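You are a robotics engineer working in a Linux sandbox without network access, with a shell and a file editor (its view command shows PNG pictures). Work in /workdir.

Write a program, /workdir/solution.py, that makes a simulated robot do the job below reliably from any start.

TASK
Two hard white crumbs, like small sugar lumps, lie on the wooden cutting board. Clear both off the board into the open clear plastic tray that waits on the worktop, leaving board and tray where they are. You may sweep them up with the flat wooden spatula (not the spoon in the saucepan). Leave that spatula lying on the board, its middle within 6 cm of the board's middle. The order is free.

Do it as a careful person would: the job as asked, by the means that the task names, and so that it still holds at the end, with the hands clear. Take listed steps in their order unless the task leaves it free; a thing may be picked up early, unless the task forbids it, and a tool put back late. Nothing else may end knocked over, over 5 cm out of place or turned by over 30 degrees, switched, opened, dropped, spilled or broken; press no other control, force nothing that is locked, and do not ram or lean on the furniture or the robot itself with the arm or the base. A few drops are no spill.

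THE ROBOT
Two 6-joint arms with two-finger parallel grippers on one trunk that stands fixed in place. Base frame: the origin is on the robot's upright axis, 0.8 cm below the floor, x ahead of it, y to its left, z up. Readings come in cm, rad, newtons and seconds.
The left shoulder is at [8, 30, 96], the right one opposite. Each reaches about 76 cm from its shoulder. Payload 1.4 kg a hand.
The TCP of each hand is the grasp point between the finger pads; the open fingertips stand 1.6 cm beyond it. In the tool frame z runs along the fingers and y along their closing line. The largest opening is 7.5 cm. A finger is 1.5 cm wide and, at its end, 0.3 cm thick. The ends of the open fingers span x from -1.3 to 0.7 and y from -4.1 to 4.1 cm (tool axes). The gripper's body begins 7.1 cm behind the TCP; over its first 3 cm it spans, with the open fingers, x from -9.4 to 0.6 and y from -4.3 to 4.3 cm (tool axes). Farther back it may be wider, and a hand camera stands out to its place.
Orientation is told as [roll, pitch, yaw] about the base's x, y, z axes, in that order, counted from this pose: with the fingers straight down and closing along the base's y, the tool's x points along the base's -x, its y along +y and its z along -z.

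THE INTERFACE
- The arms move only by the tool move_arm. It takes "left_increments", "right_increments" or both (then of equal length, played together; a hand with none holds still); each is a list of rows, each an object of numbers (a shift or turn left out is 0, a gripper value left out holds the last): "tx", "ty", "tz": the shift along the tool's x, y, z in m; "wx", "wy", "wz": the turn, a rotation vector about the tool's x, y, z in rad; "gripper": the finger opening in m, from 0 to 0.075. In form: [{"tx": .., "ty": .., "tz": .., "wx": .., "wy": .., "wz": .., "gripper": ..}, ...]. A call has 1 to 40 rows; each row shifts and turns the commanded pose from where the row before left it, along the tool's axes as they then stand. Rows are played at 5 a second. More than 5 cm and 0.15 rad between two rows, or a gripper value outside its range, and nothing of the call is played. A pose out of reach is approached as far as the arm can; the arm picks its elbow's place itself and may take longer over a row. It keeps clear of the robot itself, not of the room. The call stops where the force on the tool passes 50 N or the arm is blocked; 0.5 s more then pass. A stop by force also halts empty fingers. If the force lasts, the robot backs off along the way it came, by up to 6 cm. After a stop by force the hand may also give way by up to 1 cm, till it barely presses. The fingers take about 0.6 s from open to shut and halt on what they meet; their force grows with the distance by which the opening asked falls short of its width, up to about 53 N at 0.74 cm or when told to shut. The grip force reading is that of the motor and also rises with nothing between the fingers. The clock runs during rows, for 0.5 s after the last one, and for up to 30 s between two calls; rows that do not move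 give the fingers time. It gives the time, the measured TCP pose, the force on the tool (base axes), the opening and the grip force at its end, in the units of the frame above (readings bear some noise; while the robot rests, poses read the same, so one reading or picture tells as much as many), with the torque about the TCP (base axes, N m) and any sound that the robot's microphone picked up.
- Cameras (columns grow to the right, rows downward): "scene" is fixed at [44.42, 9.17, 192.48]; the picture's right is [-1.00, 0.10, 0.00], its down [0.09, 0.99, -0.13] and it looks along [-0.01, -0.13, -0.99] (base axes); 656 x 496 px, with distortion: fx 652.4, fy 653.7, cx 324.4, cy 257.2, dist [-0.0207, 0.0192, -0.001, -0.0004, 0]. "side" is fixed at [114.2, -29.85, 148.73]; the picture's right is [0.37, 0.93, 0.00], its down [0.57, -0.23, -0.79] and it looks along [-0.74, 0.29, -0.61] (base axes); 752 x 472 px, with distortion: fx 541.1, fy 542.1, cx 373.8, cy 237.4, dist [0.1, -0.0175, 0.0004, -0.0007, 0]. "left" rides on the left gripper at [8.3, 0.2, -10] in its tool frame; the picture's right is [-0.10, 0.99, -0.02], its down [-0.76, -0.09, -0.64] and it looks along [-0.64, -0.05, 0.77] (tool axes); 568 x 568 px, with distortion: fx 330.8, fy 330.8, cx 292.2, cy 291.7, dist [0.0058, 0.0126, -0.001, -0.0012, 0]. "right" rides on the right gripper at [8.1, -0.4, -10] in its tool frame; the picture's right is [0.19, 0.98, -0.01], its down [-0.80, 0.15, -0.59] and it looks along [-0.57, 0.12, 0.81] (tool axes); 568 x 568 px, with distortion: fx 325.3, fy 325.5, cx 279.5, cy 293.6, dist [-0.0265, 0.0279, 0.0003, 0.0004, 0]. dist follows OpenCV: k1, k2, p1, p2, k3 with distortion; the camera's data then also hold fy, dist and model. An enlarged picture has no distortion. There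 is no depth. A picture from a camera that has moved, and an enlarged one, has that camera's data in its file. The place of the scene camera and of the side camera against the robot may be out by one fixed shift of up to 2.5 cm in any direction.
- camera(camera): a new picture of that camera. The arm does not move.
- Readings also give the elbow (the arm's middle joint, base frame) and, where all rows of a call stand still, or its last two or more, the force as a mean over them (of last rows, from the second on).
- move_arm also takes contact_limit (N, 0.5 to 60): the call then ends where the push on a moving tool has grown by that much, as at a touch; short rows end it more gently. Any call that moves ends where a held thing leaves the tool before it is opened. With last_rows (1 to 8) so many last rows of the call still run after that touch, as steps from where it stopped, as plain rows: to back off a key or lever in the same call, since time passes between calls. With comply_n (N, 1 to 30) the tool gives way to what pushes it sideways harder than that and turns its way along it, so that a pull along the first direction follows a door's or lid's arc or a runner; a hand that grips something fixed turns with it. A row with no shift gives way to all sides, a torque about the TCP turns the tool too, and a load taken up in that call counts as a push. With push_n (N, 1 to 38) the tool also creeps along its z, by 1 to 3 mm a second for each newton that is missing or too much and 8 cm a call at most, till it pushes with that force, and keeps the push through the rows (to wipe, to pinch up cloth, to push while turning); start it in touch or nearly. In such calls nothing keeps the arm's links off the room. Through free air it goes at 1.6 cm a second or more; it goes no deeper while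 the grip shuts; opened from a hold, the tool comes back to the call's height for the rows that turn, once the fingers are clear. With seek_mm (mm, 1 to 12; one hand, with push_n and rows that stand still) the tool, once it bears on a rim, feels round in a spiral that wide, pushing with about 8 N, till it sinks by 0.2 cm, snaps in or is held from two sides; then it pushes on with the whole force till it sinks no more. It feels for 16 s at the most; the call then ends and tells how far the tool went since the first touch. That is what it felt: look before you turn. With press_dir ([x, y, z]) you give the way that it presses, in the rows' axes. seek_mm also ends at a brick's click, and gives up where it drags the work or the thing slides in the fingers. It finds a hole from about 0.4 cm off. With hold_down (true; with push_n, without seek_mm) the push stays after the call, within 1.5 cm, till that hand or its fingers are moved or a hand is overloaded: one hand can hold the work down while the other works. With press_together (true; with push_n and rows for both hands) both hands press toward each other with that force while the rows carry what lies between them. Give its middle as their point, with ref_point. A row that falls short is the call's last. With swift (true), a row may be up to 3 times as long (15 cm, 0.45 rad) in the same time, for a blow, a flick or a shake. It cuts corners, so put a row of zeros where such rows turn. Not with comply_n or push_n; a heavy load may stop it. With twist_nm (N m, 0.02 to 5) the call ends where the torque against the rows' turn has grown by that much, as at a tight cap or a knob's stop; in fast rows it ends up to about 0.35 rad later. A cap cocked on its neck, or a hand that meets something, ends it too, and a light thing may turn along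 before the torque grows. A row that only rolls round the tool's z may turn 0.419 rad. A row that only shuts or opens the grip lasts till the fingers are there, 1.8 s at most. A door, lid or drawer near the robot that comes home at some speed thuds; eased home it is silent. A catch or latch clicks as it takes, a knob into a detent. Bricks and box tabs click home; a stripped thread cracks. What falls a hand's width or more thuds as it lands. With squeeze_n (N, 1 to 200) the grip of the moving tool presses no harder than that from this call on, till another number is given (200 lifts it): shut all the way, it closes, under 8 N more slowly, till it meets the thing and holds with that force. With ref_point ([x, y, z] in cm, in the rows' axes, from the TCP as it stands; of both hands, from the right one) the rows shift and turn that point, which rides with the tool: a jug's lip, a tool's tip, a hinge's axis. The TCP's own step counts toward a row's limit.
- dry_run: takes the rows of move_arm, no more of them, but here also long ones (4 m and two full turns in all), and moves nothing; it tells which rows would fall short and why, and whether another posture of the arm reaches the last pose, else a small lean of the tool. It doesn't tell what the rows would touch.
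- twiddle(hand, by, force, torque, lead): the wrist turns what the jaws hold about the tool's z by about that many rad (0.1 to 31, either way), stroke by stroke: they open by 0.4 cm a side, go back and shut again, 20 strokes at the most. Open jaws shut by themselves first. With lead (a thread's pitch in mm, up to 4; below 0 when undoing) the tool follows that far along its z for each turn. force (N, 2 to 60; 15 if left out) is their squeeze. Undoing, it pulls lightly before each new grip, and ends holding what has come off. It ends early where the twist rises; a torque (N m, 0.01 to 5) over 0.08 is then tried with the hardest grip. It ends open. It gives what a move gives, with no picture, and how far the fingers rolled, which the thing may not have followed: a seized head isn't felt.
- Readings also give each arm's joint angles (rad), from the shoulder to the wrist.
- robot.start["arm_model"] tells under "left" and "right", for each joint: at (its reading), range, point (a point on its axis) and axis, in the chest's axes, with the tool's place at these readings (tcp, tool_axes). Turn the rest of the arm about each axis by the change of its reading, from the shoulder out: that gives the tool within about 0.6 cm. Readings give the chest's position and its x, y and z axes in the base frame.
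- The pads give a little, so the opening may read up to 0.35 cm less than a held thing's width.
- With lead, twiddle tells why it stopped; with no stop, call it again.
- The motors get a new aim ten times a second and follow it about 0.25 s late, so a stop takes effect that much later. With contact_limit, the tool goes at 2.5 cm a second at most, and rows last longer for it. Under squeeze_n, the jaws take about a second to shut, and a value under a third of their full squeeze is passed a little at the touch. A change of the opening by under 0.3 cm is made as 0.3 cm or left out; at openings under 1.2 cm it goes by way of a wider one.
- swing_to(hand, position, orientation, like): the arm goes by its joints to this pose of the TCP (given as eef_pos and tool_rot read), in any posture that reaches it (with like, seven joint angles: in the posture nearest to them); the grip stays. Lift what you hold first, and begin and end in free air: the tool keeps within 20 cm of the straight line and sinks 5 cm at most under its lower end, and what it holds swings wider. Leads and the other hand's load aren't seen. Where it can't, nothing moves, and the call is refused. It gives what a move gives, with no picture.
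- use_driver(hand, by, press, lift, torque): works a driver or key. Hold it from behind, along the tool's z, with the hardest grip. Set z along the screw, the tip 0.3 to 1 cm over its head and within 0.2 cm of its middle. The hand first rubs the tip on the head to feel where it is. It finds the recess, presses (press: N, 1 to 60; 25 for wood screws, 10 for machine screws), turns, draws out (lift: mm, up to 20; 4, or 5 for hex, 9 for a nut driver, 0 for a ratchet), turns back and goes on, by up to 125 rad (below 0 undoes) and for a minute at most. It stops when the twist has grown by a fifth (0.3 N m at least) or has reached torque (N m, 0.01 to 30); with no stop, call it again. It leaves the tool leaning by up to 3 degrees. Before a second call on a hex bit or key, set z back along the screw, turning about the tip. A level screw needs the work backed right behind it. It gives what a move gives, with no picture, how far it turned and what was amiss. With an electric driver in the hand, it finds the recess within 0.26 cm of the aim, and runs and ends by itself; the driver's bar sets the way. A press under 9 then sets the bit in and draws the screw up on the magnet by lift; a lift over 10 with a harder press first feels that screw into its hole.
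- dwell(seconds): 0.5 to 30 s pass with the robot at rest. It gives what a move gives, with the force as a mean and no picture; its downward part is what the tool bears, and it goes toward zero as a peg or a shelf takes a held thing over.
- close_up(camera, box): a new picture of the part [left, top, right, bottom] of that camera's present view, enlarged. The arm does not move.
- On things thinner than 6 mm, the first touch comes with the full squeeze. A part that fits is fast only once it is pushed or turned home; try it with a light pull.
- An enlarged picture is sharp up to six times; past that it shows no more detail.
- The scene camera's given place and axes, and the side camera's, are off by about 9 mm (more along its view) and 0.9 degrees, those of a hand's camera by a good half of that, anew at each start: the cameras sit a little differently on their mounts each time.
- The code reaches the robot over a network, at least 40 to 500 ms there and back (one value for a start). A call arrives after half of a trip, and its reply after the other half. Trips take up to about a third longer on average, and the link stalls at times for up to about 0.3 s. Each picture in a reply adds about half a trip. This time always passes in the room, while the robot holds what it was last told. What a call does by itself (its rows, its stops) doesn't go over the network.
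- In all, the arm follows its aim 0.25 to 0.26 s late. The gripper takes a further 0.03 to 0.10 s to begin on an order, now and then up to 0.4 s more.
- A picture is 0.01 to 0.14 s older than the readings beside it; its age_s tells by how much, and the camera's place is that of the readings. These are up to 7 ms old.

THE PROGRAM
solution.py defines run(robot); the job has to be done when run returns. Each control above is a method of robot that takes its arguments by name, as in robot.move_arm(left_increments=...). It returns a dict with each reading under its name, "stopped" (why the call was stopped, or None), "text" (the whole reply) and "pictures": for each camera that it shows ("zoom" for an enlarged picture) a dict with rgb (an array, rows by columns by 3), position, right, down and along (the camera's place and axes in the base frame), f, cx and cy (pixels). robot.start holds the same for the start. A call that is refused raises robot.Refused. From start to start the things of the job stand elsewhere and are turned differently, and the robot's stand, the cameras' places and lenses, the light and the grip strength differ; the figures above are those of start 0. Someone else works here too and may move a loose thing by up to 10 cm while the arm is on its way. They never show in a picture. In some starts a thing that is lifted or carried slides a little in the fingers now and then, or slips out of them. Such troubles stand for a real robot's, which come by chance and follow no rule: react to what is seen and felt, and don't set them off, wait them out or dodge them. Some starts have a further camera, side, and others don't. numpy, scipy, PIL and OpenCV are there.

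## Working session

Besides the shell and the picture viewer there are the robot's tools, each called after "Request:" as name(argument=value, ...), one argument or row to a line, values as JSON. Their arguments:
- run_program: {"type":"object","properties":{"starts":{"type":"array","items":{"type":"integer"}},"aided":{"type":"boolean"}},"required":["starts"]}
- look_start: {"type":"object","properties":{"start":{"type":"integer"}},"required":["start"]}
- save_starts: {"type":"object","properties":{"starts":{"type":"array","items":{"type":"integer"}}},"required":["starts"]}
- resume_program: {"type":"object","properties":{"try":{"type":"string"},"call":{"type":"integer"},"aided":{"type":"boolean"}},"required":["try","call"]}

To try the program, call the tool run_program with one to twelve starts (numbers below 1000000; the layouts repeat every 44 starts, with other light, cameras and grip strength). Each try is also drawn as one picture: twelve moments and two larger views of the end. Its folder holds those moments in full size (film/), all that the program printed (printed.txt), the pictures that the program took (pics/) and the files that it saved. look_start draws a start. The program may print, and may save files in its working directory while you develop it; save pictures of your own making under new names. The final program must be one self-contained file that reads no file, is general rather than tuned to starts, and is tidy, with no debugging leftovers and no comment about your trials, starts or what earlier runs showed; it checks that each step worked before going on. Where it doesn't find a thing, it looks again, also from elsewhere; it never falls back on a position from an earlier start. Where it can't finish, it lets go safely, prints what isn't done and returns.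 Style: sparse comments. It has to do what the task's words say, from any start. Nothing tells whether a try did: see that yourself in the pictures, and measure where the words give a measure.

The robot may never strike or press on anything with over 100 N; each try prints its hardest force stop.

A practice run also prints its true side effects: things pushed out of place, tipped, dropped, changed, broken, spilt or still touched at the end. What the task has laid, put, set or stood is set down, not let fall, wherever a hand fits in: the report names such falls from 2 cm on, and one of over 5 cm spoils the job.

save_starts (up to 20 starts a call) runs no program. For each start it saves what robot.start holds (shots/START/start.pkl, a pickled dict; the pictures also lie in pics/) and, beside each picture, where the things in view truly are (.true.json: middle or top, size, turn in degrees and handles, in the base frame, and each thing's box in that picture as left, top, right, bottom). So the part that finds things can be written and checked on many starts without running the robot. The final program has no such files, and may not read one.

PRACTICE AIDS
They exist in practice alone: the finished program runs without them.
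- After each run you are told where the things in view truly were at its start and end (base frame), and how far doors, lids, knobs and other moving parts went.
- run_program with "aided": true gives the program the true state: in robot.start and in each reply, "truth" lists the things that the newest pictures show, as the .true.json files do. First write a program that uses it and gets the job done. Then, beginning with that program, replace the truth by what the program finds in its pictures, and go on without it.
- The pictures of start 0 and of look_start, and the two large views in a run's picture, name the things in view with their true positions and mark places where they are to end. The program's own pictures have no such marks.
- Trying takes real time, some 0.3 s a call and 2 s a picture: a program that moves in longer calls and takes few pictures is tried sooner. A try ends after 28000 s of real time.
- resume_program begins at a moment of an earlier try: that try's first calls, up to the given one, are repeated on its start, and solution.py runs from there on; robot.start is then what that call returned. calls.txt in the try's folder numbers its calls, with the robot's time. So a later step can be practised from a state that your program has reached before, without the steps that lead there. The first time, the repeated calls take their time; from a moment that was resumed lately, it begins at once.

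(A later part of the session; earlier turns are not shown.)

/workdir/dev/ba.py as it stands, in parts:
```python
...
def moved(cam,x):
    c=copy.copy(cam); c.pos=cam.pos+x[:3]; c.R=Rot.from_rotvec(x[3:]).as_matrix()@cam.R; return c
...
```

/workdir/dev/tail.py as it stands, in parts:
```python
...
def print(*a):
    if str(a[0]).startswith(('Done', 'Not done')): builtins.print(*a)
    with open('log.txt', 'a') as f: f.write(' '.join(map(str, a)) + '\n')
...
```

View /workdir/runs/021_start266/film.png

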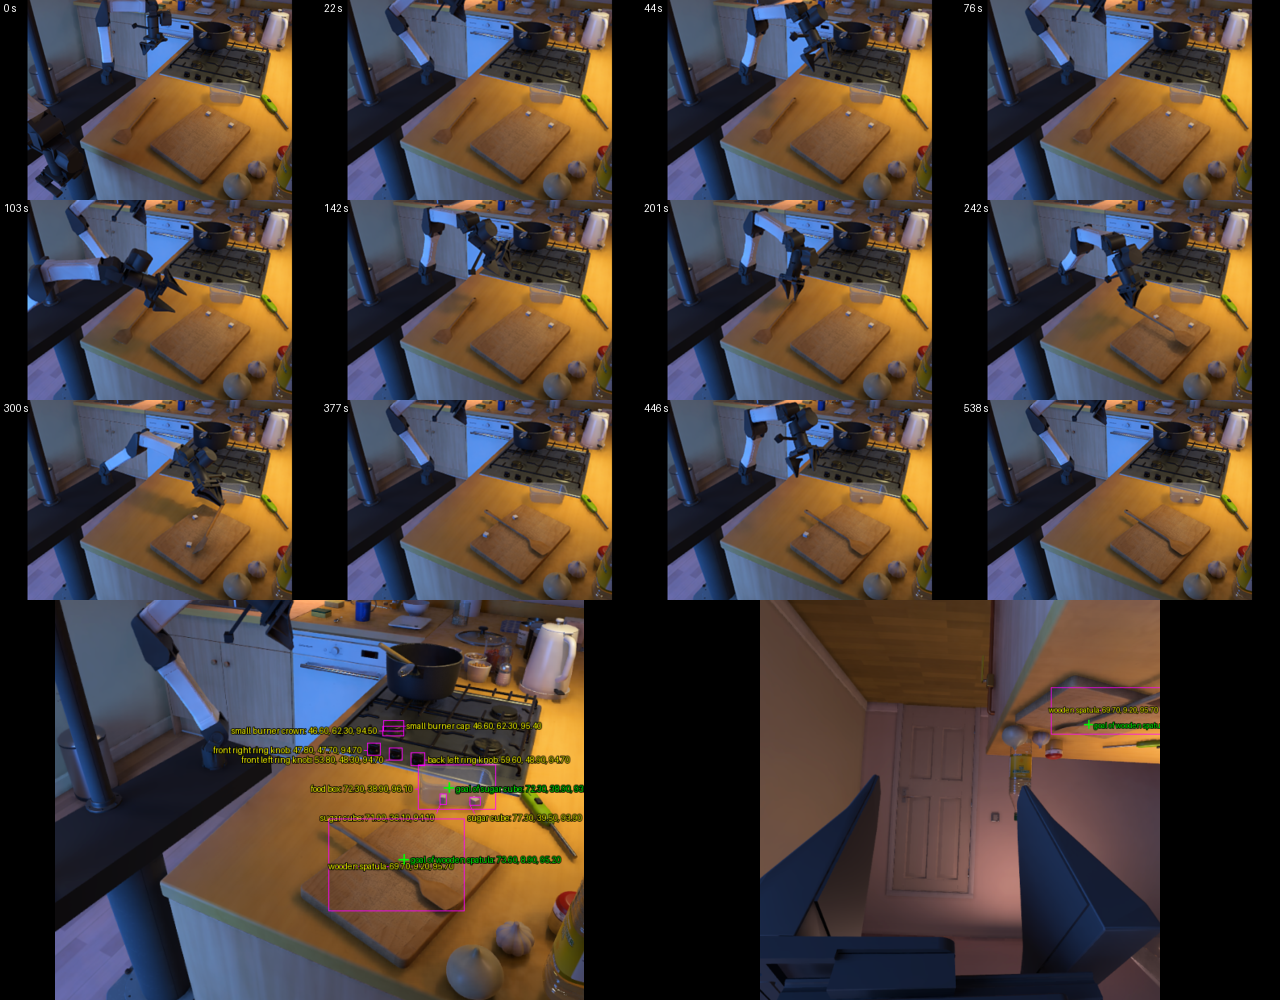

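View /workdir/runs/021_start273/film.png

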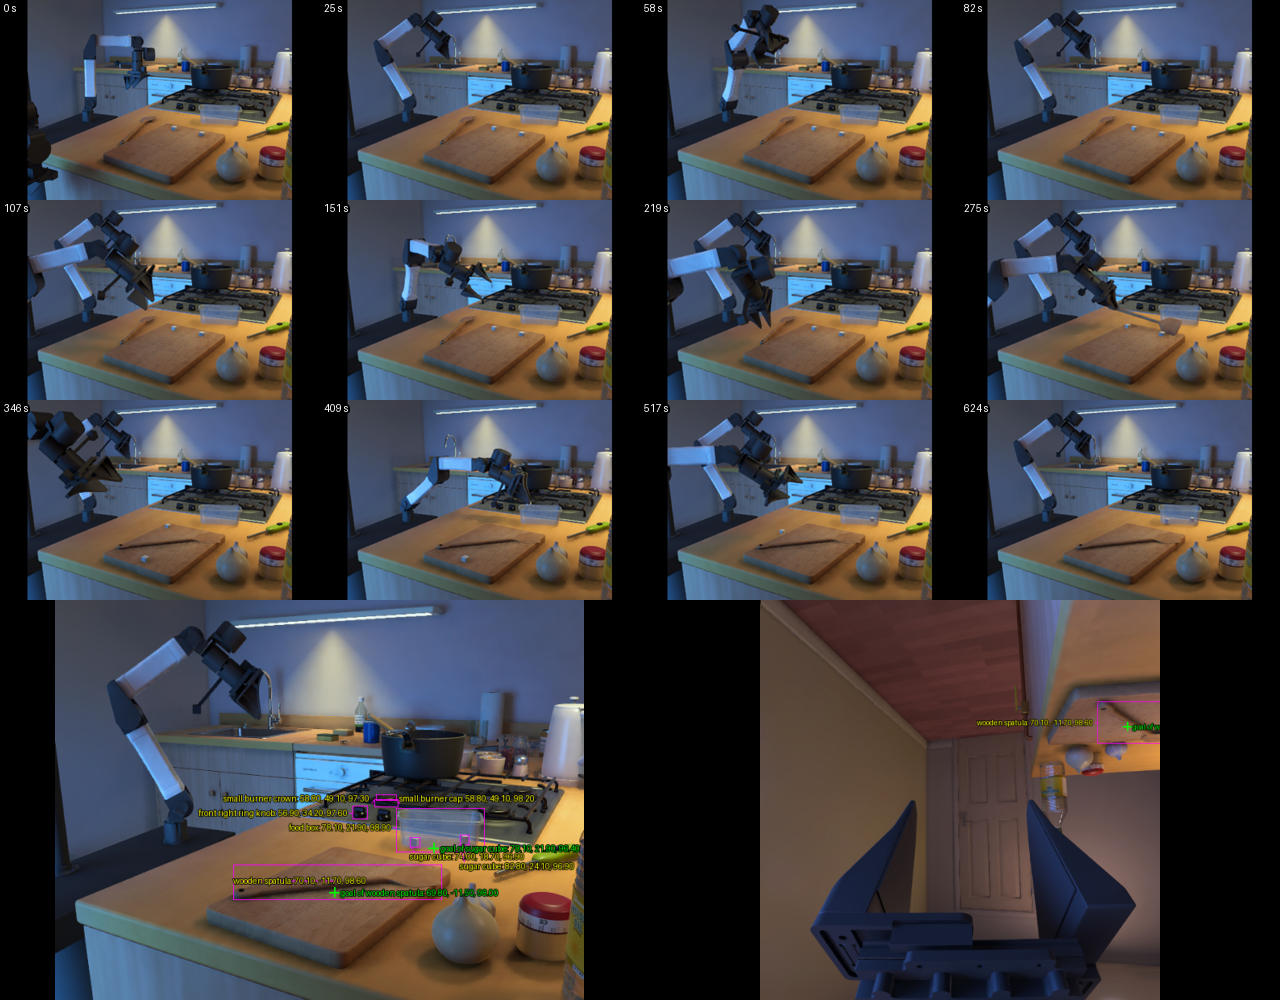

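Request:
run_program(
  starts=[44000,88001,132008,176012,220014,264015,308016,352017,396018,440019,484020],
  aided=false,
)

```text
start 44000: the program ran to its end; ended at 539 s after 196 calls; force stops 0; side effects: none; picture: runs/022_start44000/film.png
truly, at the start (base frame, cm): sugar cube middle [65.3, -4.0, 90.5], turned -83.0 degrees; food box middle [68.6, 8.7, 90.8], turned -154.0 degrees; sugar cube middle [55.7, -5.2, 90.5], turned -83.0 degrees; wooden spatula middle [38.4, -6.4, 88.4], turned 104.0 degrees; board top [61.7, -15.2, 90.0], turned -83.0 degrees; small burner crown middle [50.9, 31.9, 89.4], turned -88.0 degrees; small burner cap middle [50.9, 31.9, 90.2], turned -88.0 degrees; front right ring knob middle [51.0, 18.1, 89.6], turned to 0.0 degrees (shut 0.0, open 160.0); front left ring knob middle [56.7, 18.3, 89.6], turned to 0.0 degrees (shut 0.0, open 160.0); utensil drawer middle [53.8, 16.7, 74.9], slid to 0.0 (shut 0.0, open 36.7); cloth drawer middle [54.8, -19.3, 74.8], slid to -0.0 (shut 0.0, open 36.7); wooden spoon middle [49.9, 50.2, 100.6], turned 53.0 degrees; narrow pan support middle [62.1, 33.3, 90.1], turned -88.0 degrees; black saucepan middle [51.1, 48.1, 99.1], turned -84.0 degrees; cutlery drawer middle [52.8, 50.7, 74.8], slid to 0.0 (shut 0.0, open 36.7); back left ring knob middle [62.2, 18.5, 89.6], turned to 0.0 degrees (shut 0.0, open 160.0)
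truly, at the end (base frame, cm): sugar cube middle [65.7, 9.2, 88.8], turned -49.0 degrees; food box middle [68.6, 8.6, 90.8], turned -154.0 degrees; sugar cube middle [66.5, 6.5, 88.8], turned -17.0 degrees; wooden spatula middle [60.6, -15.0, 90.5], turned 64.0 degrees; board top [61.7, -15.1, 90.0], turned -83.0 degrees; wooden spoon middle [49.9, 50.2, 100.6], turned 53.0 degrees; small burner cap middle [50.9, 31.9, 90.2], turned -88.0 degrees; small burner crown middle [50.9, 31.9, 89.4], turned -88.0 degrees; front right ring knob middle [51.0, 18.1, 89.6], turned to 0.0 degrees (shut 0.0, open 160.0); black saucepan middle [51.1, 48.1, 99.1], turned -84.0 degrees; front left ring knob middle [56.7, 18.3, 89.6], turned to 0.0 degrees (shut 0.0, open 160.0)
truly, parts that move: front right ring knob turns from 0 (shut) to 160 (open) degrees: 0 at the start, 0 to 0 on the way, 0 at the end; front left ring knob turns from 0 (shut) to 160 (open) degrees: 0 at the start, 0 to 0 on the way, 0 at the end; utensil drawer slides from 0 (shut) to 367 (open) mm: 0 at the start, 0 to 0 on the way, 0 at the end; cloth drawer slides from 0 (shut) to 367 (open) mm: -0 at the start, -0 to -0 on the way, -0 at the end; cutlery drawer slides from 0 (shut) to 367 (open) mm: 0 at the start, 0 to 0 on the way, 0 at the end; back left ring knob turns from 0 (shut) to 160 (open) degrees: 0 at the start, 0 to 0 on the way, 0 at the end; back right ring knob turns from 0 (shut) to 160 (open) degrees: 0 at the start, 0 to 0 on the way, 0 at the end; lighter button slides from 0 (shut) to 4 (open) mm: -0 at the start, -0 to -0 on the way, -0 at the end
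Setback: the spatula does not show at its place.
Done.

start 88001: the program ran to its end; ended at 538 s after 230 calls; force stops 0; side effects: none; picture: runs/022_start88001/film.png
truly, at the start (base frame, cm): sugar cube middle [62.6, -3.7, 89.0], turned -81.0 degrees; food box middle [57.8, 12.5, 89.1], turned -101.0 degrees; sugar cube middle [53.2, -5.2, 89.0], turned -81.0 degrees; wooden spatula middle [39.7, -2.3, 86.9], turned -79.0 degrees; board top [59.5, -14.8, 88.5], turned -81.0 degrees; small burner cap middle [47.2, 37.6, 88.7], turned -84.0 degrees; small burner crown middle [47.2, 37.6, 87.9], turned -84.0 degrees; front right ring knob middle [48.3, 24.1, 88.1], turned to 0.0 degrees (shut 0.0, open 160.0); front left ring knob middle [53.9, 24.7, 88.1], turned to 0.0 degrees (shut 0.0, open 160.0); wooden board middle [59.5, -14.8, 87.4], turned -81.0 degrees; utensil drawer middle [51.2, 22.9, 73.6], slid to 0.0 (shut 0.0, open 36.1); cloth drawer middle [54.7, -12.3, 73.5], slid to 0.0 (shut 0.0, open 36.1); back left ring knob middle [59.3, 25.3, 88.1], turned to 0.0 degrees (shut 0.0, open 160.0); narrow pan support middle [58.1, 39.8, 88.6], turned -84.0 degrees; wooden spoon middle [45.0, 55.5, 99.0], turned 57.0 degrees; black saucepan middle [46.3, 53.5, 97.4], turned -80.0 degrees
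truly, at the end (base frame, cm): sugar cube middle [55.7, 9.2, 87.5], turned -50.0 degrees; food box middle [57.8, 12.5, 89.1], turned -101.0 degrees; sugar cube middle [57.3, 13.9, 87.3], turned -135.0 degrees; wooden spatula middle [59.6, -15.3, 89.0], turned -100.0 degrees; board top [59.5, -14.8, 88.5], turned -81.0 degrees; small burner cap middle [47.2, 37.6, 88.7], turned -84.0 degrees; small burner crown middle [47.2, 37.6, 87.9], turned -84.0 degrees; front right ring knob middle [48.3, 24.1, 88.1], turned to 0.0 degrees (shut 0.0, open 160.0); wooden spoon middle [45.0, 55.5, 99.0], turned 57.0 degrees; front left ring knob middle [53.9, 24.7, 88.1], turned to 0.0 degrees (shut 0.0, open 160.0); black saucepan middle [46.3, 53.5, 97.4], turned -80.0 degrees; narrow pan support middle [58.1, 39.8, 88.6], turned -84.0 degrees; back left ring knob middle [59.3, 25.3, 88.1], turned to 0.0 degrees (shut 0.0, open 160.0)
truly, parts that move: front right ring knob turns from 0 (shut) to 160 (open) degrees: 0 at the start, 0 to 0 on the way, 0 at the end; front left ring knob turns from 0 (shut) to 160 (open) degrees: 0 at the start, 0 to 0 on the way, 0 at the end; utensil drawer slides from 0 (shut) to 361 (open) mm: 0 at the start, 0 to 0 on the way, 0 at the end; cloth drawer slides from 0 (shut) to 361 (open) mm: 0 at the start, 0 to 0 on the way, 0 at the end; back left ring knob turns from 0 (shut) to 160 (open) degrees: 0 at the start, 0 to 0 on the way, 0 at the end; back right ring knob turns from 0 (shut) to 160 (open) degrees: 0 at the start, 0 to 0 on the way, 0 at the end; cutlery drawer slides from 0 (shut) to 361 (open) mm: 0 at the start, 0 to 0 on the way, 0 at the end; lighter button slides from 0 (shut) to 4 (open) mm: -0 at the start, -0 to -0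 on the way, -0 at the end
Setback: the left hand has lost its hold.
Setback: the spatula does not show at its place.
Done.

start 132008: the program ran to its end; ended at 431 s after 185 calls; force stops 0; side effects: none; picture: runs/022_start132008/film.png
truly, at the start (base frame, cm): sugar cube middle [59.4, -20.1, 86.5], turned -102.0 degrees; food box middle [54.1, -2.8, 86.7], turned -168.0 degrees; sugar cube middle [50.4, -18.1, 86.5], turned -102.0 degrees; wooden spatula middle [37.7, -15.7, 84.5], turned 85.0 degrees; board top [52.7, -29.1, 86.0], turned -102.0 degrees; wooden board middle [52.7, -29.1, 85.0], turned -102.0 degrees; small burner cap middle [52.7, 23.7, 86.2], turned -96.0 degrees; small burner crown middle [52.7, 23.7, 85.4], turned -96.0 degrees; front right ring knob middle [51.0, 10.6, 85.6], turned to 0.0 degrees (shut 0.0, open 160.0); front left ring knob middle [56.4, 10.0, 85.6], turned to 0.0 degrees (shut 0.0, open 160.0); narrow pan support middle [63.5, 23.5, 86.1], turned -96.0 degrees; wooden spoon middle [54.2, 41.2, 96.3], turned 45.0 degrees; utensil drawer middle [53.4, 8.8, 71.5], slid to 0.0 (shut 0.0, open 35.3); back left ring knob middle [61.7, 9.4, 85.6], turned to 0.0 degrees (shut 0.0, open 160.0); black saucepan middle [55.0, 39.0, 94.8], turned -92.0 degrees; onion middle [66.7, -43.3, 87.6], turned -79.0 degrees
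truly, at the end (base frame, cm): sugar cube middle [51.2, -3.9, 84.8], turned 16.0 degrees; food box middle [54.1, -2.8, 86.7], turned -168.0 degrees; sugar cube middle [53.8, -2.7, 84.8], turned 63.0 degrees; wooden spatula middle [52.4, -28.8, 86.5], turned 107.0 degrees; board top [52.8, -29.1, 86.0], turned -102.0 degrees; wooden spoon middle [54.2, 41.2, 96.3], turned 45.0 degrees; wooden board middle [52.8, -29.1, 85.0], turned -102.0 degrees; small burner cap middle [52.7, 23.7, 86.2], turned -96.0 degrees; small burner crown middle [52.7, 23.7, 85.4], turned -96.0 degrees; black saucepan middle [55.0, 39.0, 94.8], turned -92.0 degrees; front right ring knob middle [51.0, 10.6, 85.6], turned to 0.0 degrees (shut 0.0, open 160.0)
truly, parts that move: front right ring knob turns from 0 (shut) to 160 (open) degrees: 0 at the start, 0 to 0 on the way, 0 at the end; front left ring knob turns from 0 (shut) to 160 (open) degrees: 0 at the start, 0 to 0 on the way, 0 at the end; utensil drawer slides from 0 (shut) to 353 (open) mm: 0 at the start, 0 to 0 on the way, 0 at the end; back left ring knob turns from 0 (shut) to 160 (open) degrees: 0 at the start, 0 to 0 on the way, 0 at the end; back right ring knob turns from 0 (shut) to 160 (open) degrees: 0 at the start, 0 to 0 on the way, 0 at the end; cutlery drawer slides from 0 (shut) to 353 (open) mm: 0 at the start, 0 to 0 on the way, 0 at the end; cloth drawer slides from 0 (shut) to 353 (open) mm: 0 at the start, 0 to 0 on the way, 0 at the end; dial turns from 0 (shut) to 355 (open) degrees: 0 at the start, 0 to 0 on the way, 0 at the end
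Done.

start 176012: the program ran to its end; ended at 411 s after 178 calls; force stops 0; side effects: none; picture: runs/022_start176012/film.png
truly, at the start (base frame, cm): sugar cube middle [68.1, -19.1, 87.1], turned -107.0 degrees; food box middle [59.0, -1.5, 87.3], turned 149.0 degrees; sugar cube middle [59.2, -16.3, 87.1], turned -107.0 degrees; wooden spatula middle [33.4, -17.2, 85.0], turned 79.0 degrees; board top [60.6, -27.5, 86.6], turned -107.0 degrees; small burner cap middle [47.3, 24.0, 86.8], turned -93.0 degrees; small burner crown middle [47.3, 24.0, 86.0], turned -93.0 degrees; wooden board middle [60.6, -27.5, 85.5], turned -107.0 degrees; front right ring knob middle [46.3, 10.8, 86.2], turned to 0.0 degrees (shut 0.0, open 160.0); front left ring knob middle [51.8, 10.5, 86.2], turned to 0.0 degrees (shut 0.0, open 160.0); wooden spoon middle [47.7, 41.7, 96.9], turned 49.0 degrees; narrow pan support middle [58.1, 24.5, 86.7], turned -93.0 degrees; black saucepan middle [48.7, 39.5, 95.4], turned -89.0 degrees; utensil drawer middle [48.9, 9.1, 72.0], slid to 0.0 (shut 0.0, open 35.4); large burner crown middle [48.6, 47.8, 86.0], turned -93.0 degrees; back left ring knob middle [57.1, 10.2, 86.2], turned to 0.0 degrees (shut 0.0, open 160.0)
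truly, at the end (base frame, cm): sugar cube middle [61.4, -3.8, 85.6], turned 84.0 degrees; food box middle [59.0, -1.5, 87.3], turned 149.0 degrees; sugar cube middle [57.7, -1.1, 85.4], turned -40.0 degrees; wooden spatula middle [59.9, -27.3, 87.1], turned 40.0 degrees; board top [60.6, -27.5, 86.6], turned -107.0 degrees; wooden spoon middle [47.7, 41.7, 96.9], turned 49.0 degrees; small burner cap middle [47.3, 24.0, 86.8], turned -93.0 degrees; small burner crown middle [47.3, 24.0, 86.0], turned -93.0 degrees; black saucepan middle [48.7, 39.5, 95.4], turned -89.0 degrees; front right ring knob middle [46.3, 10.8, 86.2], turned to 0.0 degrees (shut 0.0, open 160.0); front left ring knob middle [51.8, 10.5, 86.2], turned to 0.0 degrees (shut 0.0, open 160.0); narrow pan support middle [58.1, 24.5, 86.7], turned -93.0 degrees
truly, parts that move: front right ring knob turns from 0 (shut) to 160 (open) degrees: 0 at the start, 0 to 0 on the way, 0 at the end; front left ring knob turns from 0 (shut) to 160 (open) degrees: 0 at the start, 0 to 0 on the way, 0 at the end; utensil drawer slides from 0 (shut) to 354 (open) mm: 0 at the start, 0 to 0 on the way, 0 at the end; back left ring knob turns from 0 (shut) to 160 (open) degrees: 0 at the start, 0 to 0 on the way, 0 at the end; cutlery drawer slides from 0 (shut) to 354 (open) mm: 0 at the start, 0 to 0 on the way, 0 at the end; hood light button slides from 0 (shut) to 1 (open) mm: -0 at the start, -0 to -0 on the way, -0 at the end; back right ring knob turns from 0 (shut) to 160 (open) degrees: 0 at the start, 0 to 0 on the way, 0 at the end; cloth drawer slides from 0 (shut) to 354 (open) mm: 0 at the start, 0 to 0 on the way, 0 at the end
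Done.

start 220014: the program ran to its end; ended at 489 s after 200 calls; force stops 0; side effects: none; picture: runs/022_start220014/film.png
truly, at the start (base frame, cm): sugar cube middle [63.2, 0.8, 85.7], turned -97.0 degrees; food box middle [56.2, 13.2, 85.9], turned 4.0 degrees; sugar cube middle [54.0, 2.0, 85.7], turned -97.0 degrees; wooden spatula middle [36.2, 0.9, 83.6], turned -79.0 degrees; board top [57.3, -8.7, 85.1], turned -97.0 degrees; small burner cap middle [45.3, 33.0, 85.3], turned -86.0 degrees; small burner crown middle [45.3, 33.0, 84.6], turned -86.0 degrees; front right ring knob middle [45.9, 19.8, 84.8], turned to 0.0 degrees (shut 0.0, open 160.0); front left ring knob middle [51.3, 20.1, 84.8], turned to 0.0 degrees (shut 0.0, open 160.0); narrow pan support middle [56.0, 34.7, 85.3], turned -86.0 degrees; utensil drawer middle [48.6, 18.5, 70.6], slid to 0.0 (shut 0.0, open 35.3); back left ring knob middle [56.6, 20.5, 84.8], turned to 0.0 degrees (shut 0.0, open 160.0); wooden board middle [57.3, -8.7, 84.1], turned -97.0 degrees; black saucepan middle [45.0, 48.5, 93.9], turned -82.0 degrees; cutlery drawer middle [46.5, 51.1, 70.6], slid to 0.0 (shut 0.0, open 35.3); back right ring knob middle [61.7, 20.8, 84.8], turned to 0.0 degrees (shut 0.0, open 160.0)
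truly, at the end (base frame, cm): sugar cube middle [52.9, 14.2, 84.2], turned -119.0 degrees; food box middle [56.2, 13.2, 85.9], turned 4.0 degrees; sugar cube middle [57.4, 15.2, 84.2], turned 96.0 degrees; wooden spatula middle [56.9, -9.1, 85.7], turned -127.0 degrees; board top [57.3, -8.7, 85.1], turned -97.0 degrees; small burner cap middle [45.3, 33.0, 85.3], turned -86.0 degrees; small burner crown middle [45.3, 33.0, 84.6], turned -86.0 degrees; front right ring knob middle [45.9, 19.8, 84.8], turned to 0.0 degrees (shut 0.0, open 160.0); black saucepan middle [45.0, 48.5, 93.9], turned -82.0 degrees; front left ring knob middle [51.3, 20.1, 84.8], turned to 0.0 degrees (shut 0.0, open 160.0); narrow pan support middle [56.0, 34.7, 85.3], turned -86.0 degrees
truly, parts that move: front right ring knob turns from 0 (shut) to 160 (open) degrees: 0 at the start, 0 to 0 on the way, 0 at the end; front left ring knob turns from 0 (shut) to 160 (open) degrees: 0 at the start, 0 to 0 on the way, 0 at the end; utensil drawer slides from 0 (shut) to 353 (open) mm: 0 at the start, 0 to 0 on the way, 0 at the end; back left ring knob turns from 0 (shut) to 160 (open) degrees: 0 at the start, 0 to 0 on the way, 0 at the end; cutlery drawer slides from 0 (shut) to 353 (open) mm: 0 at the start, 0 to 0 on the way, 0 at the end; back right ring knob turns from 0 (shut) to 160 (open) degrees: 0 at the start, 0 to 0 on the way, 0 at the end; dial turns from 0 (shut) to 355 (open) degrees: 0 at the start, 0 to 0 on the way, 0 at the end; cloth drawer slides from 0 (shut) to 353 (open) mm: 0 at the start, 0 to 0 on the way, 0 at the end
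Setback: the spatula does not show at its place.
Done.

start 264015: the program ran to its end; ended at 437 s after 190 calls; force stops 0; side effects: none; picture: runs/022_start264015/film.png
truly, at the start (base frame, cm): sugar cube middle [69.0, 4.9, 88.7], turned -97.0 degrees; food box middle [71.2, 19.7, 89.2], turned -8.0 degrees; sugar cube middle [59.6, 6.0, 88.7], turned -97.0 degrees; wooden spatula middle [42.9, -8.1, 86.6], turned -115.0 degrees; board top [63.1, -4.9, 88.1], turned -97.0 degrees; front right ring knob middle [54.9, 28.1, 87.7], turned to 0.0 degrees (shut 0.0, open 160.0); small burner cap middle [56.4, 41.5, 88.3], turned -95.0 degrees; small burner crown middle [56.4, 41.5, 87.5], turned -95.0 degrees; front left ring knob middle [60.5, 27.6, 87.7], turned to 0.0 degrees (shut 0.0, open 160.0); utensil drawer middle [57.5, 26.3, 73.3], slid to 0.0 (shut 0.0, open 36.1); back left ring knob middle [65.9, 27.1, 87.7], turned to 0.0 degrees (shut 0.0, open 160.0); cloth drawer middle [54.3, -8.9, 73.2], slid to 0.0 (shut 0.0, open 36.1); narrow pan support middle [67.5, 41.6, 88.3], turned -95.0 degrees; back right ring knob middle [71.1, 26.6, 87.7], turned to 0.0 degrees (shut 0.0, open 160.0); wooden board middle [63.1, -4.9, 87.1], turned -97.0 degrees; wooden spoon middle [57.6, 59.5, 98.6], turned 46.0 degrees
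truly, at the end (base frame, cm): sugar cube middle [65.6, 20.1, 87.3], turned -96.0 degrees; food box middle [71.2, 19.7, 89.2], turned -8.0 degrees; sugar cube middle [67.8, 18.1, 87.0], turned -116.0 degrees; wooden spatula middle [62.9, -5.2, 88.7], turned -126.0 degrees; board top [63.1, -4.9, 88.1], turned -97.0 degrees; front right ring knob middle [54.9, 28.1, 87.7], turned to 0.0 degrees (shut 0.0, open 160.0); small burner cap middle [56.4, 41.5, 88.3], turned -95.0 degrees; small burner crown middle [56.4, 41.5, 87.5], turned -95.0 degrees
truly, parts that move: front right ring knob turns from 0 (shut) to 160 (open) degrees: 0 at the start, 0 to 0 on the way, 0 at the end; front left ring knob turns from 0 (shut) to 160 (open) degrees: 0 at the start, 0 to 0 on the way, 0 at the end; utensil drawer slides from 0 (shut) to 361 (open) mm: 0 at the start, 0 to 0 on the way, 0 at the end; back left ring knob turns from 0 (shut) to 160 (open) degrees: 0 at the start, 0 to 0 on the way, 0 at the end; cloth drawer slides from 0 (shut) to 361 (open) mm: 0 at the start, 0 to 0 on the way, 0 at the end; back right ring knob turns from 0 (shut) to 160 (open) degrees: 0 at the start, 0 to 0 on the way, 0 at the end; cutlery drawer slides from 0 (shut) to 361 (open) mm: 0 at the start, 0 to 0 on the way, 0 at the end; dial turns from 0 (shut) to 355 (open) degrees: 0 at the start, 0 to 0 on the way, 0 at the end
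Done.

start 308016: the program ran to its end; ended at 610 s after 225 calls; force stops 0; side effects: none; picture: runs/022_start308016/film.png
truly, at the start (base frame, cm): sugar cube middle [74.1, 20.0, 87.8], turned -95.0 degrees; food box middle [66.6, 32.6, 88.1], turned -174.0 degrees; sugar cube middle [64.7, 20.7, 87.8], turned -95.0 degrees; wooden spatula middle [48.2, 18.5, 85.7], turned 80.0 degrees; board top [68.6, 10.0, 87.2], turned -95.0 degrees; front right ring knob middle [44.9, 46.4, 86.9], turned to 0.0 degrees (shut 0.0, open 160.0); front left ring knob middle [50.4, 47.1, 86.9], turned to 0.0 degrees (shut 0.0, open 160.0); back left ring knob middle [55.7, 47.8, 86.9], turned to 0.0 degrees (shut 0.0, open 160.0); back right ring knob middle [60.9, 48.4, 86.9], turned to 0.0 degrees (shut 0.0, open 160.0); cloth drawer middle [51.9, 10.5, 72.5], slid to 0.0 (shut 0.0, open 35.8); small burner cap middle [43.5, 59.8, 87.5], turned -83.0 degrees; small burner crown middle [43.5, 59.8, 86.7], turned -83.0 degrees; wooden board middle [68.6, 10.0, 86.2], turned -95.0 degrees; narrow pan support middle [54.2, 62.1, 87.4], turned -83.0 degrees; lighter button middle [80.2, 38.2, 87.3], slid to -0.0 (shut 0.0, open 0.4); green gas lighter middle [82.7, 33.5, 86.1], turned -61.0 degrees
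truly, at the end (base frame, cm): sugar cube middle [64.9, 33.6, 86.1], turned -160.0 degrees; food box middle [66.6, 32.6, 88.1], turned -174.0 degrees; sugar cube middle [63.1, 33.5, 86.3], turned 89.0 degrees; wooden spatula middle [67.4, 9.8, 87.8], turned -43.0 degrees; board top [68.6, 10.0, 87.2], turned -95.0 degrees; front right ring knob middle [44.9, 46.4, 86.9], turned to 0.0 degrees (shut 0.0, open 160.0); front left ring knob middle [50.4, 47.1, 86.9], turned to 0.0 degrees (shut 0.0, open 160.0)
truly, parts that move: front right ring knob turns from 0 (shut) to 160 (open) degrees: 0 at the start, 0 to 0 on the way, 0 at the end; front left ring knob turns from 0 (shut) to 160 (open) degrees: 0 at the start, 0 to 0 on the way, 0 at the end; back left ring knob turns from 0 (shut) to 160 (open) degrees: 0 at the start, 0 to 0 on the way, 0 at the end; back right ring knob turns from 0 (shut) to 160 (open) degrees: 0 at the start, 0 to 0 on the way, 0 at the end; cloth drawer slides from 0 (shut) to 358 (open) mm: 0 at the start, 0 to 0 on the way, 0 at the end; lighter button slides from 0 (shut) to 4 (open) mm: -0 at the start, -0 to -0 on the way, -0 at the end; hood fan button slides from 0 (shut) to 1 (open) mm: -0 at the start, -0 to -0 on the way, -0 at the end; hood light button slides from 0 (shut) to 1 (open) mm: -0 at the start, -0 to -0 on the way, -0 at the end
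Setback: the spatula does not show at its place.
Done.

start 352017: the program ran to its end; ended at 431 s after 168 calls; force stops 0; side effects: none; picture: runs/022_start352017/film.png
truly, at the start (base frame, cm): sugar cube middle [28.7, 81.8, 100.0], turned 0.0 degrees; food box middle [8.3, 75.0, 100.3], turned 70.0 degrees; sugar cube middle [28.8, 71.1, 100.0], turned 0.0 degrees; wooden spatula middle [30.8, 57.2, 97.6], turned 173.0 degrees; board top [40.5, 76.5, 99.3], turned 0.0 degrees; cloth drawer middle [37.9, 74.0, 82.5], slid to 0.0 (shut 0.0, open 40.7)
truly, at the end (base frame, cm): sugar cube middle [6.8, 69.5, 98.3], turned 4.0 degrees; food box middle [8.3, 75.0, 100.3], turned 70.0 degrees; sugar cube middle [8.2, 75.1, 98.1], turned 55.0 degrees; wooden spatula middle [40.1, 76.1, 99.9], turned -147.0 degrees; board top [40.5, 76.5, 99.3], turned 0.0 degrees
truly, parts that move: cloth drawer slides from 0 (shut) to 407 (open) mm: 0 at the start, 0 to 0 on the way, 0 at the end; front right ring knob turns from 0 (shut) to 160 (open) degrees: 0 at the start, 0 to 0 on the way, 0 at the end; front left ring knob turns from 0 (shut) to 160 (open) degrees: 0 at the start, 0 to 0 on the way, 0 at the end; back left ring knob turns from 0 (shut) to 160 (open) degrees: 0 at the start, 0 to 0 on the way, 0 at the end; utensil drawer slides from 0 (shut) to 407 (open) mm: 0 at the start, 0 to 0 on the way, 0 at the end; back right ring knob turns from 0 (shut) to 160 (open) degrees: 0 at the start, 0 to 0 on the way, 0 at the end; dial turns from 0 (shut) to 355 (open) degrees: 0 at the start, 0 to 0 on the way, 0 at the end; spice drawer slides from 0 (shut) to 407 (open) mm: 0 at the start, 0 to 0 on the way, 0 at the end
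Done.

start 396018: the program ran to its end; ended at 481 s after 181 calls; force stops 0; side effects: none; picture: runs/022_start396018/film.png
truly, at the start (base frame, cm): sugar cube middle [61.6, -8.8, 87.9], turned -107.0 degrees; food box middle [56.6, 9.1, 88.2], turned -105.0 degrees; sugar cube middle [52.5, -6.1, 87.9], turned -107.0 degrees; wooden spatula middle [36.2, -9.5, 85.8], turned 89.0 degrees; board top [54.1, -17.4, 87.3], turned -107.0 degrees; small burner cap middle [45.4, 34.2, 87.6], turned -87.0 degrees; small burner crown middle [45.4, 34.2, 86.8], turned -87.0 degrees; front right ring knob middle [45.9, 20.7, 87.0], turned to 0.0 degrees (shut 0.0, open 160.0); front left ring knob middle [51.5, 21.0, 87.0], turned to 0.0 degrees (shut 0.0, open 160.0); utensil drawer middle [48.7, 19.3, 72.6], slid to 0.0 (shut 0.0, open 36.0); wooden board middle [54.1, -17.4, 86.3], turned -107.0 degrees; narrow pan support middle [56.3, 35.8, 87.5], turned -87.0 degrees; back left ring knob middle [56.9, 21.3, 87.0], turned to 0.0 degrees (shut 0.0, open 160.0); cloth drawer middle [50.6, -15.8, 72.5], slid to 0.0 (shut 0.0, open 36.0); black saucepan middle [45.1, 50.0, 96.3], turned -83.0 degrees; cutlery drawer middle [46.7, 52.6, 72.5], slid to 0.0 (shut 0.0, open 36.0)
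truly, at the end (base frame, cm): sugar cube middle [54.1, 3.7, 86.4], turned 3.0 degrees; food box middle [56.6, 9.1, 88.2], turned -105.0 degrees; sugar cube middle [55.3, 12.5, 86.2], turned -4.0 degrees; wooden spatula middle [54.4, -17.5, 87.9], turned -100.0 degrees; board top [54.4, -17.3, 87.3], turned -108.0 degrees; wooden spoon middle [43.9, 52.0, 97.8], turned 55.0 degrees; small burner cap middle [45.4, 34.2, 87.6], turned -87.0 degrees; small burner crown middle [45.4, 34.2, 86.8], turned -87.0 degrees; front right ring knob middle [45.9, 20.7, 87.0], turned to 0.0 degrees (shut 0.0, open 160.0); black saucepan middle [45.1, 50.0, 96.3], turned -83.0 degrees; front left ring knob middle [51.5, 21.0, 87.0], turned to 0.0 degrees (shut 0.0, open 160.0); narrow pan support middle [56.3, 35.8, 87.5], turned -87.0 degrees; wooden board middle [54.4, -17.3, 86.3], turned -108.0 degrees
truly, parts that move: front right ring knob turns from 0 (shut) to 160 (open) degrees: 0 at the start, 0 to 0 on the way, 0 at the end; front left ring knob turns from 0 (shut) to 160 (open) degrees: 0 at the start, 0 to 0 on the way, 0 at the end; utensil drawer slides from 0 (shut) to 360 (open) mm: 0 at the start, 0 to 0 on the way, 0 at the end; back left ring knob turns from 0 (shut) to 160 (open) degrees: 0 at the start, 0 to 0 on the way, 0 at the end; cloth drawer slides from 0 (shut) to 360 (open) mm: 0 at the start, 0 to 0 on the way, 0 at the end; cutlery drawer slides from 0 (shut) to 360 (open) mm: 0 at the start, 0 to 0 on the way, 0 at the end; back right ring knob turns from 0 (shut) to 160 (open) degrees: 0 at the start, 0 to 0 on the way, 0 at the end; dial turns from 0 (shut) to 355 (open) degrees: 0 at the start, 0 to 0 on the way, 0 at the end
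Done.

start 440019: the program ran to its end; ended at 446 s after 188 calls; force stops 0; side effects: none; picture: runs/022_start440019/film.png
truly, at the start (base frame, cm): sugar cube middle [66.4, -15.8, 90.0], turned -96.0 degrees; food box middle [68.2, -1.6, 90.2], turned -25.0 degrees; sugar cube middle [56.8, -14.8, 90.0], turned -96.0 degrees; wooden spatula middle [46.0, -18.0, 87.8], turned -97.0 degrees; board top [60.5, -25.9, 89.3], turned -96.0 degrees; small burner crown middle [55.0, 22.2, 88.7], turned -95.0 degrees; small burner cap middle [55.0, 22.2, 89.6], turned -95.0 degrees; cloth drawer middle [53.1, -29.2, 74.2], slid to 0.0 (shut 0.0, open 36.8); wooden spoon middle [56.0, 40.4, 100.0], turned 47.0 degrees; wooden board middle [60.5, -25.9, 88.3], turned -96.0 degrees; large burner cap middle [57.1, 46.7, 89.7], turned 36.0 degrees; black saucepan middle [57.0, 38.2, 98.5], turned -91.0 degrees; large burner crown middle [57.1, 46.7, 88.7], turned -95.0 degrees; front right ring knob middle [53.6, 8.5, 89.0], turned to 0.0 degrees (shut 0.0, open 160.0); cutlery drawer middle [58.9, 40.6, 74.2], slid to 0.0 (shut 0.0, open 36.8); front left ring knob middle [59.2, 8.0, 89.0], turned to 0.0 degrees (shut 0.0, open 160.0)
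truly, at the end (base frame, cm): sugar cube middle [67.6, 0.5, 88.2], turned 6.0 degrees; food box middle [68.2, -1.6, 90.2], turned -25.0 degrees; sugar cube middle [72.5, -1.3, 88.4], turned -141.0 degrees; wooden spatula middle [60.1, -26.2, 89.9], turned -125.0 degrees; board top [60.5, -25.9, 89.3], turned -96.0 degrees; wooden spoon middle [56.0, 40.4, 100.0], turned 47.0 degrees; black saucepan middle [57.0, 38.2, 98.5], turned -91.0 degrees; small burner cap middle [55.0, 22.2, 89.6], turned -95.0 degrees; small burner crown middle [55.0, 22.2, 88.7], turned -95.0 degrees; front right ring knob middle [53.6, 8.5, 89.0], turned to 0.0 degrees (shut 0.0, open 160.0)
truly, parts that move: cloth drawer slides from 0 (shut) to 368 (open) mm: 0 at the start, 0 to 0 on the way, 0 at the end; front right ring knob turns from 0 (shut) to 160 (open) degrees: 0 at the start, 0 to 0 on the way, 0 at the end; cutlery drawer slides from 0 (shut) to 368 (open) mm: 0 at the start, 0 to 0 on the way, 0 at the end; front left ring knob turns from 0 (shut) to 160 (open) degrees: 0 at the start, 0 to 0 on the way, 0 at the end; utensil drawer slides from 0 (shut) to 368 (open) mm: 0 at the start, 0 to 0 on the way, 0 at the end; back left ring knob turns from 0 (shut) to 160 (open) degrees: 0 at the start, 0 to 0 on the way, 0 at the end; back right ring knob turns from 0 (shut) to 160 (open) degrees: 0 at the start, 0 to 0 on the way, 0 at the end; dial turns from 0 (shut) to 355 (open) degrees: 0 at the start, 0 to 0 on the way, 0 at the end
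Done.

start 484020: the program ran to its end; ended at 479 s after 200 calls; force stops 0; side effects: none; picture: runs/022_start484020/film.png
truly, at the start (base frame, cm): sugar cube middle [65.0, -20.2, 86.1], turned -87.0 degrees; food box middle [58.7, -6.2, 86.3], turned 88.0 degrees; sugar cube middle [55.8, -20.7, 86.1], turned -87.0 degrees; wooden spatula middle [36.9, -30.4, 84.1], turned 107.0 degrees; board top [60.9, -30.6, 85.6], turned -87.0 degrees; small burner cap middle [51.2, 21.3, 85.8], turned -95.0 degrees; small burner crown middle [51.2, 21.3, 85.0], turned -95.0 degrees; front right ring knob middle [49.8, 8.2, 85.2], turned to 0.0 degrees (shut 0.0, open 160.0); cloth drawer middle [49.3, -27.7, 71.1], slid to 0.0 (shut 0.0, open 35.1); wooden board middle [60.9, -30.6, 84.5], turned -87.0 degrees; front left ring knob middle [55.3, 7.8, 85.2], turned to 0.0 degrees (shut 0.0, open 160.0); narrow pan support middle [62.0, 21.4, 85.7], turned -95.0 degrees; black saucepan middle [53.2, 36.6, 94.3], turned -91.0 degrees; back left ring knob middle [60.5, 7.3, 85.2], turned to 0.0 degrees (shut 0.0, open 160.0); large burner crown middle [53.3, 44.8, 85.0], turned -95.0 degrees; utensil drawer middle [52.3, 6.5, 71.1], slid to 0.0 (shut 0.0, open 35.1)
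truly, at the end (base frame, cm): sugar cube middle [56.6, -9.1, 84.5], turned 94.0 degrees; food box middle [58.7, -6.2, 86.3], turned 88.0 degrees; sugar cube middle [58.0, -4.9, 84.5], turned 149.0 degrees; wooden spatula middle [60.8, -31.2, 86.1], turned -118.0 degrees; board top [60.9, -30.6, 85.6], turned -87.0 degrees; wooden spoon middle [52.3, 38.8, 95.8], turned 47.0 degrees; small burner cap middle [51.2, 21.3, 85.8], turned -95.0 degrees; black saucepan middle [53.2, 36.6, 94.3], turned -91.0 degrees; small burner crown middle [51.2, 21.3, 85.0], turned -95.0 degrees; front right ring knob middle [49.8, 8.2, 85.2], turned to 0.0 degrees (shut 0.0, open 160.0)
truly, parts that move: front right ring knob turns from 0 (shut) to 160 (open) degrees: 0 at the start, 0 to 0 on the way, 0 at the end; cloth drawer slides from 0 (shut) to 351 (open) mm: 0 at the start, 0 to 0 on the way, 0 at the end; front left ring knob turns from 0 (shut) to 160 (open) degrees: 0 at the start, 0 to 0 on the way, 0 at the end; back left ring knob turns from 0 (shut) to 160 (open) degrees: 0 at the start, 0 to 0 on the way, 0 at the end; utensil drawer slides from 0 (shut) to 351 (open) mm: 0 at the start, 0 to 0 on the way, 0 at the end; cutlery drawer slides from 0 (shut) to 351 (open) mm: 0 at the start, 0 to 0 on the way, 0 at the end; back right ring knob turns from 0 (shut) to 160 (open) degrees: 0 at the start, 0 to 0 on the way, 0 at the end; dial turns from 0 (shut) to 355 (open) degrees: 0 at the start, 0 to 0 on the way, 0 at the end
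Setback: the spatula does not show at its place.
Done.
```

```bash
cd /workdir; cat > dev/chk2.py <<'E'
import numpy as np,sys
for l in sys.stdin:
    v=[float(x) for x in l.replace(',',' ').split()]
    s,a,b,t,sp,bd=int(v[0]),v[1:4],v[4:7],v[7:11],v[11:14],v[14:17]
    y=np.radians(t[3]); R=np.array([[np.cos(y),-np.sin(y),0],[np.sin(y),np.cos(y),0],[0,0,1]])
    d=np.subtract(sp,bd)
    print(s,[(np.subtract(c,t[:3])@R).round(1).tolist() for c in (a,b)],'spatula off %.1f up %.1f'%(np.hypot(*d[:2]),d[2]))
E
python3 dev/chk2.py <<'E'
44000 65.7 9.2 88.8 66.5 6.5 88.8 68.6 8.6 90.8 -154 60.6 -15.0 90.5 61.7 -15.1 90.0
88001 55.7 9.2 87.5 57.3 13.9 87.3 57.8 12.5 89.1 -101 59.6 -15.3 89.0 59.5 -14.8 88.5
132008 51.2 -3.9 84.8 53.8 -2.7 84.8 54.1 -2.8 86.7 -168 52.4 -28.8 86.5 52.8 -29.1 86.0
176012 61.4 -3.8 85.6 57.7 -1.1 85.4 59.0 -1.5 87.3 149 59.9 -27.3 87.1 60.6 -27.5 86.6
220014 52.9 14.2 84.2 57.4 15.2 84.2 56.2 13.2 85.9 4 56.9 -9.1 85.7 57.3 -8.7 85.1
264015 65.6 20.1 87.3 67.8 18.1 87.0 71.2 19.7 89.2 -8 62.9 -5.2 88.7 63.1 -4.9 88.1
308016 64.9 33.6 86.1 63.1 33.5 86.3 66.6 32.6 88.1 -174 67.4 9.8 87.8 68.6 10.0 87.2
352017 6.8 69.5 98.3 8.2 75.1 98.1 8.3 75.0 100.3 70 40.1 76.1 99.9 40.5 76.5 99.3
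396018 54.1 3.7 86.4 55.3 12.5 86.2 56.6 9.1 88.2 -105 54.4 -17.5 87.9 54.4 -17.3 87.3
440019 67.6 0.5 88.2 72.5 -1.3 88.4 68.2 -1.6 90.2 -25 60.1 -26.2 89.9 60.5 -25.9 89.3
484020 56.6 -9.1 84.5 58.0 -4.9 84.5 58.7 -6.2 86.3 88 60.8 -31.2 86.1 60.9 -30.6 85.6
E
ls runs/022_start88001/pics | grep png | tr '\n' ' '; echo; grep -n -i "stop\|left the\|leav" runs/022_start88001/calls.txt | head; sed -n 1,4p runs/022_start88001/calls.txt | cut -c1-200
```

```text
44000 [[2.3, -1.8, -2.0], [2.8, 1.0, -2.0]] spatula off 1.1 up 0.5
88001 [[3.6, -1.4, -1.6], [-1.3, -0.8, -1.8]] spatula off 0.5 up 0.5
132008 [[3.1, 0.5, -1.9], [0.3, -0.2, -1.9]] spatula off 0.5 up 0.5
176012 [[-3.2, 0.7, -1.7], [1.3, 0.3, -1.9]] spatula off 0.7 up 0.5
220014 [[-3.2, 1.2, -1.7], [1.3, 1.9, -1.7]] spatula off 0.6 up 0.6
264015 [[-5.6, -0.4, -1.9], [-3.1, -2.1, -2.2]] spatula off 0.4 up 0.6
308016 [[1.6, -1.2, -2.0], [3.4, -1.3, -1.8]] spatula off 1.2 up 0.6
352017 [[-5.7, -0.5, -2.0], [0.1, 0.1, -2.2]] spatula off 0.6 up 0.6
396018 [[5.9, -1.0, -1.8], [-2.9, -2.1, -2.0]] spatula off 0.2 up 0.6
440019 [[-1.4, 1.6, -2.0], [3.8, 2.1, -1.8]] spatula off 0.5 up 0.6
484020 [[-3.0, 2.0, -1.8], [1.3, 0.7, -1.8]] spatula off 0.6 up 0.5
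000_left.png 000_right.png 000_scene.png 000_side.png 006_scene.png 007_side.png 009_left.png 013_right.png 020_right.png 023_right.png 026_right.png 029_right.png 032_right.png 034_right.png 037_right.png 041_zoom.png 042_zoom.png 048_left.png 051_left.png 053_left.png 056_left.png 059_left.png 062_left.png 065_left.png 068_left.png 072_left.png 085_left.png 086_zoom.png 087_zoom.png 105_left.png 107_left.png 111_left.png 113_left.png 116_zoom.png 117_zoom.png 122_left.png 137_left.png 139_left.png 141_left.png 144_left.png 147_zoom.png 148_zoom.png 153_left.png 165_left.png 166_zoom.png 167_zoom.png 182_left.png 184_left.png 187_left.png 189_left.png 192_zoom.png 193_zoom.png 198_right.png 199_zoom.png 200_zoom.png 204_right.png 207_right.png 210_right.png 212_right.png 215_zoom.png 216_zoom.png 220_right.png 223_right.png 227_right.png 228_zoom.png 229_zoom.png 241_right.png 256_right.png 258_right.png 262_right.png 264_right.png 267_zoom.png 268_zoom.png 
1 4.8 s move_arm
2 5.7 s swing_to
3 8.7 s move_arm
4 9.5 s swing_to
```

View /workdir/runs/022_start88001/film.png

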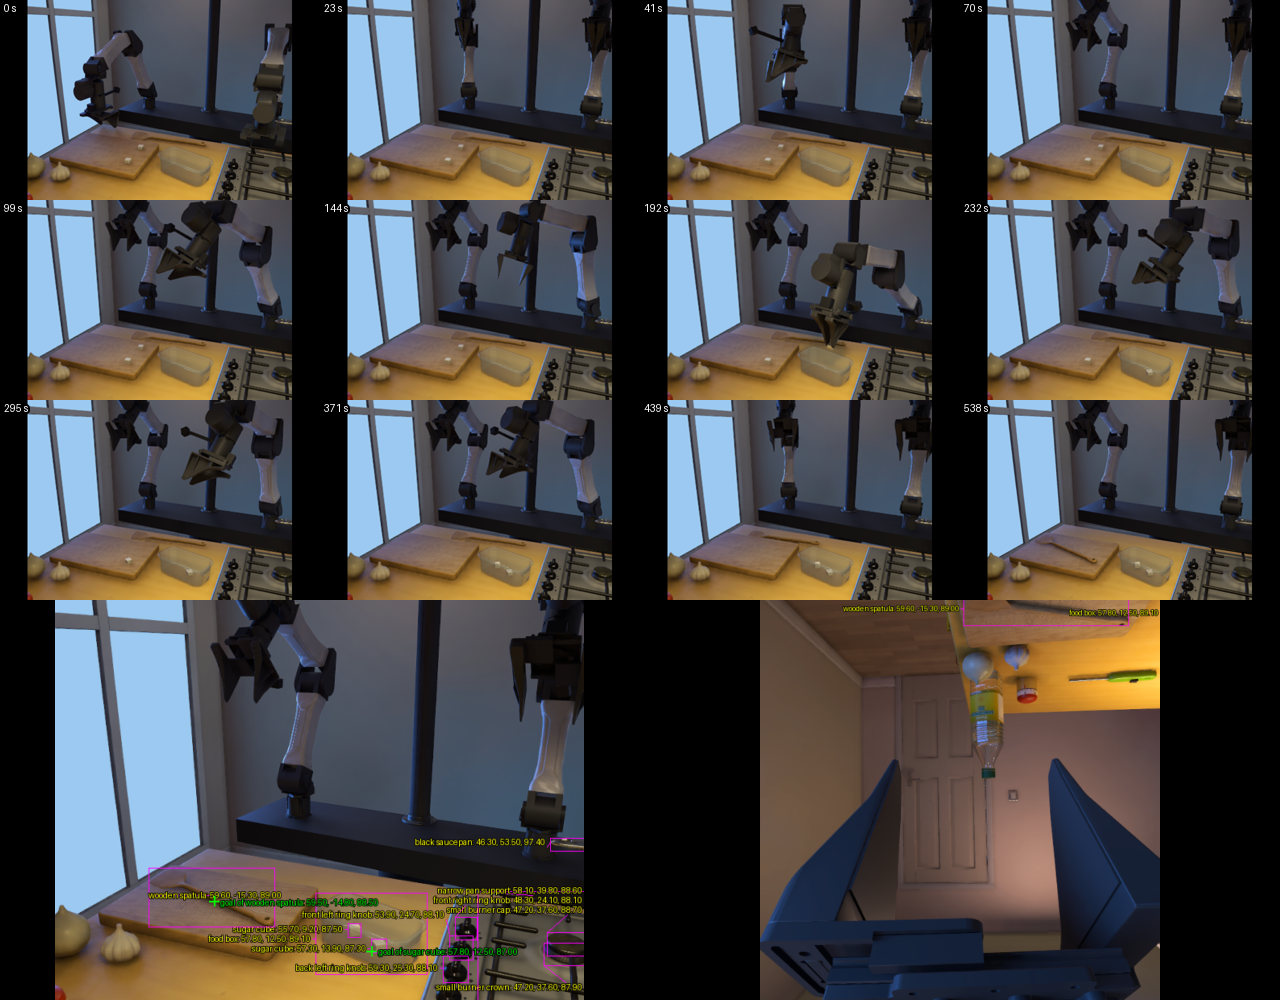

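```bash
cd /workdir; ls runs/022_start44000/film | tr '\n' ' '; python3 - <<'E'
import cv2,glob,numpy as np
rows=[]
for r in ['021_start305','022_start44000','022_start220014','022_start308016','022_start484020']:
    im=cv2.imread(f'runs/{r}/film.png')
    cells=[im[200*(i//4):200*(i//4)+200,320*(i%4):320*(i%4)+295] for i in (0,6,8,9,10)]
    rows.append(np.hstack(cells))
cv2.imwrite('dev/moved.png',np.vstack(rows))
E
```

```text
00_0s.png 01_22s.png 02_45s.png 03_79s.png 04_99s.png 05_159s.png 06_198s.png 07_254s.png 08_306s.png 09_385s.png 10_453s.png 11_539s.png 
```

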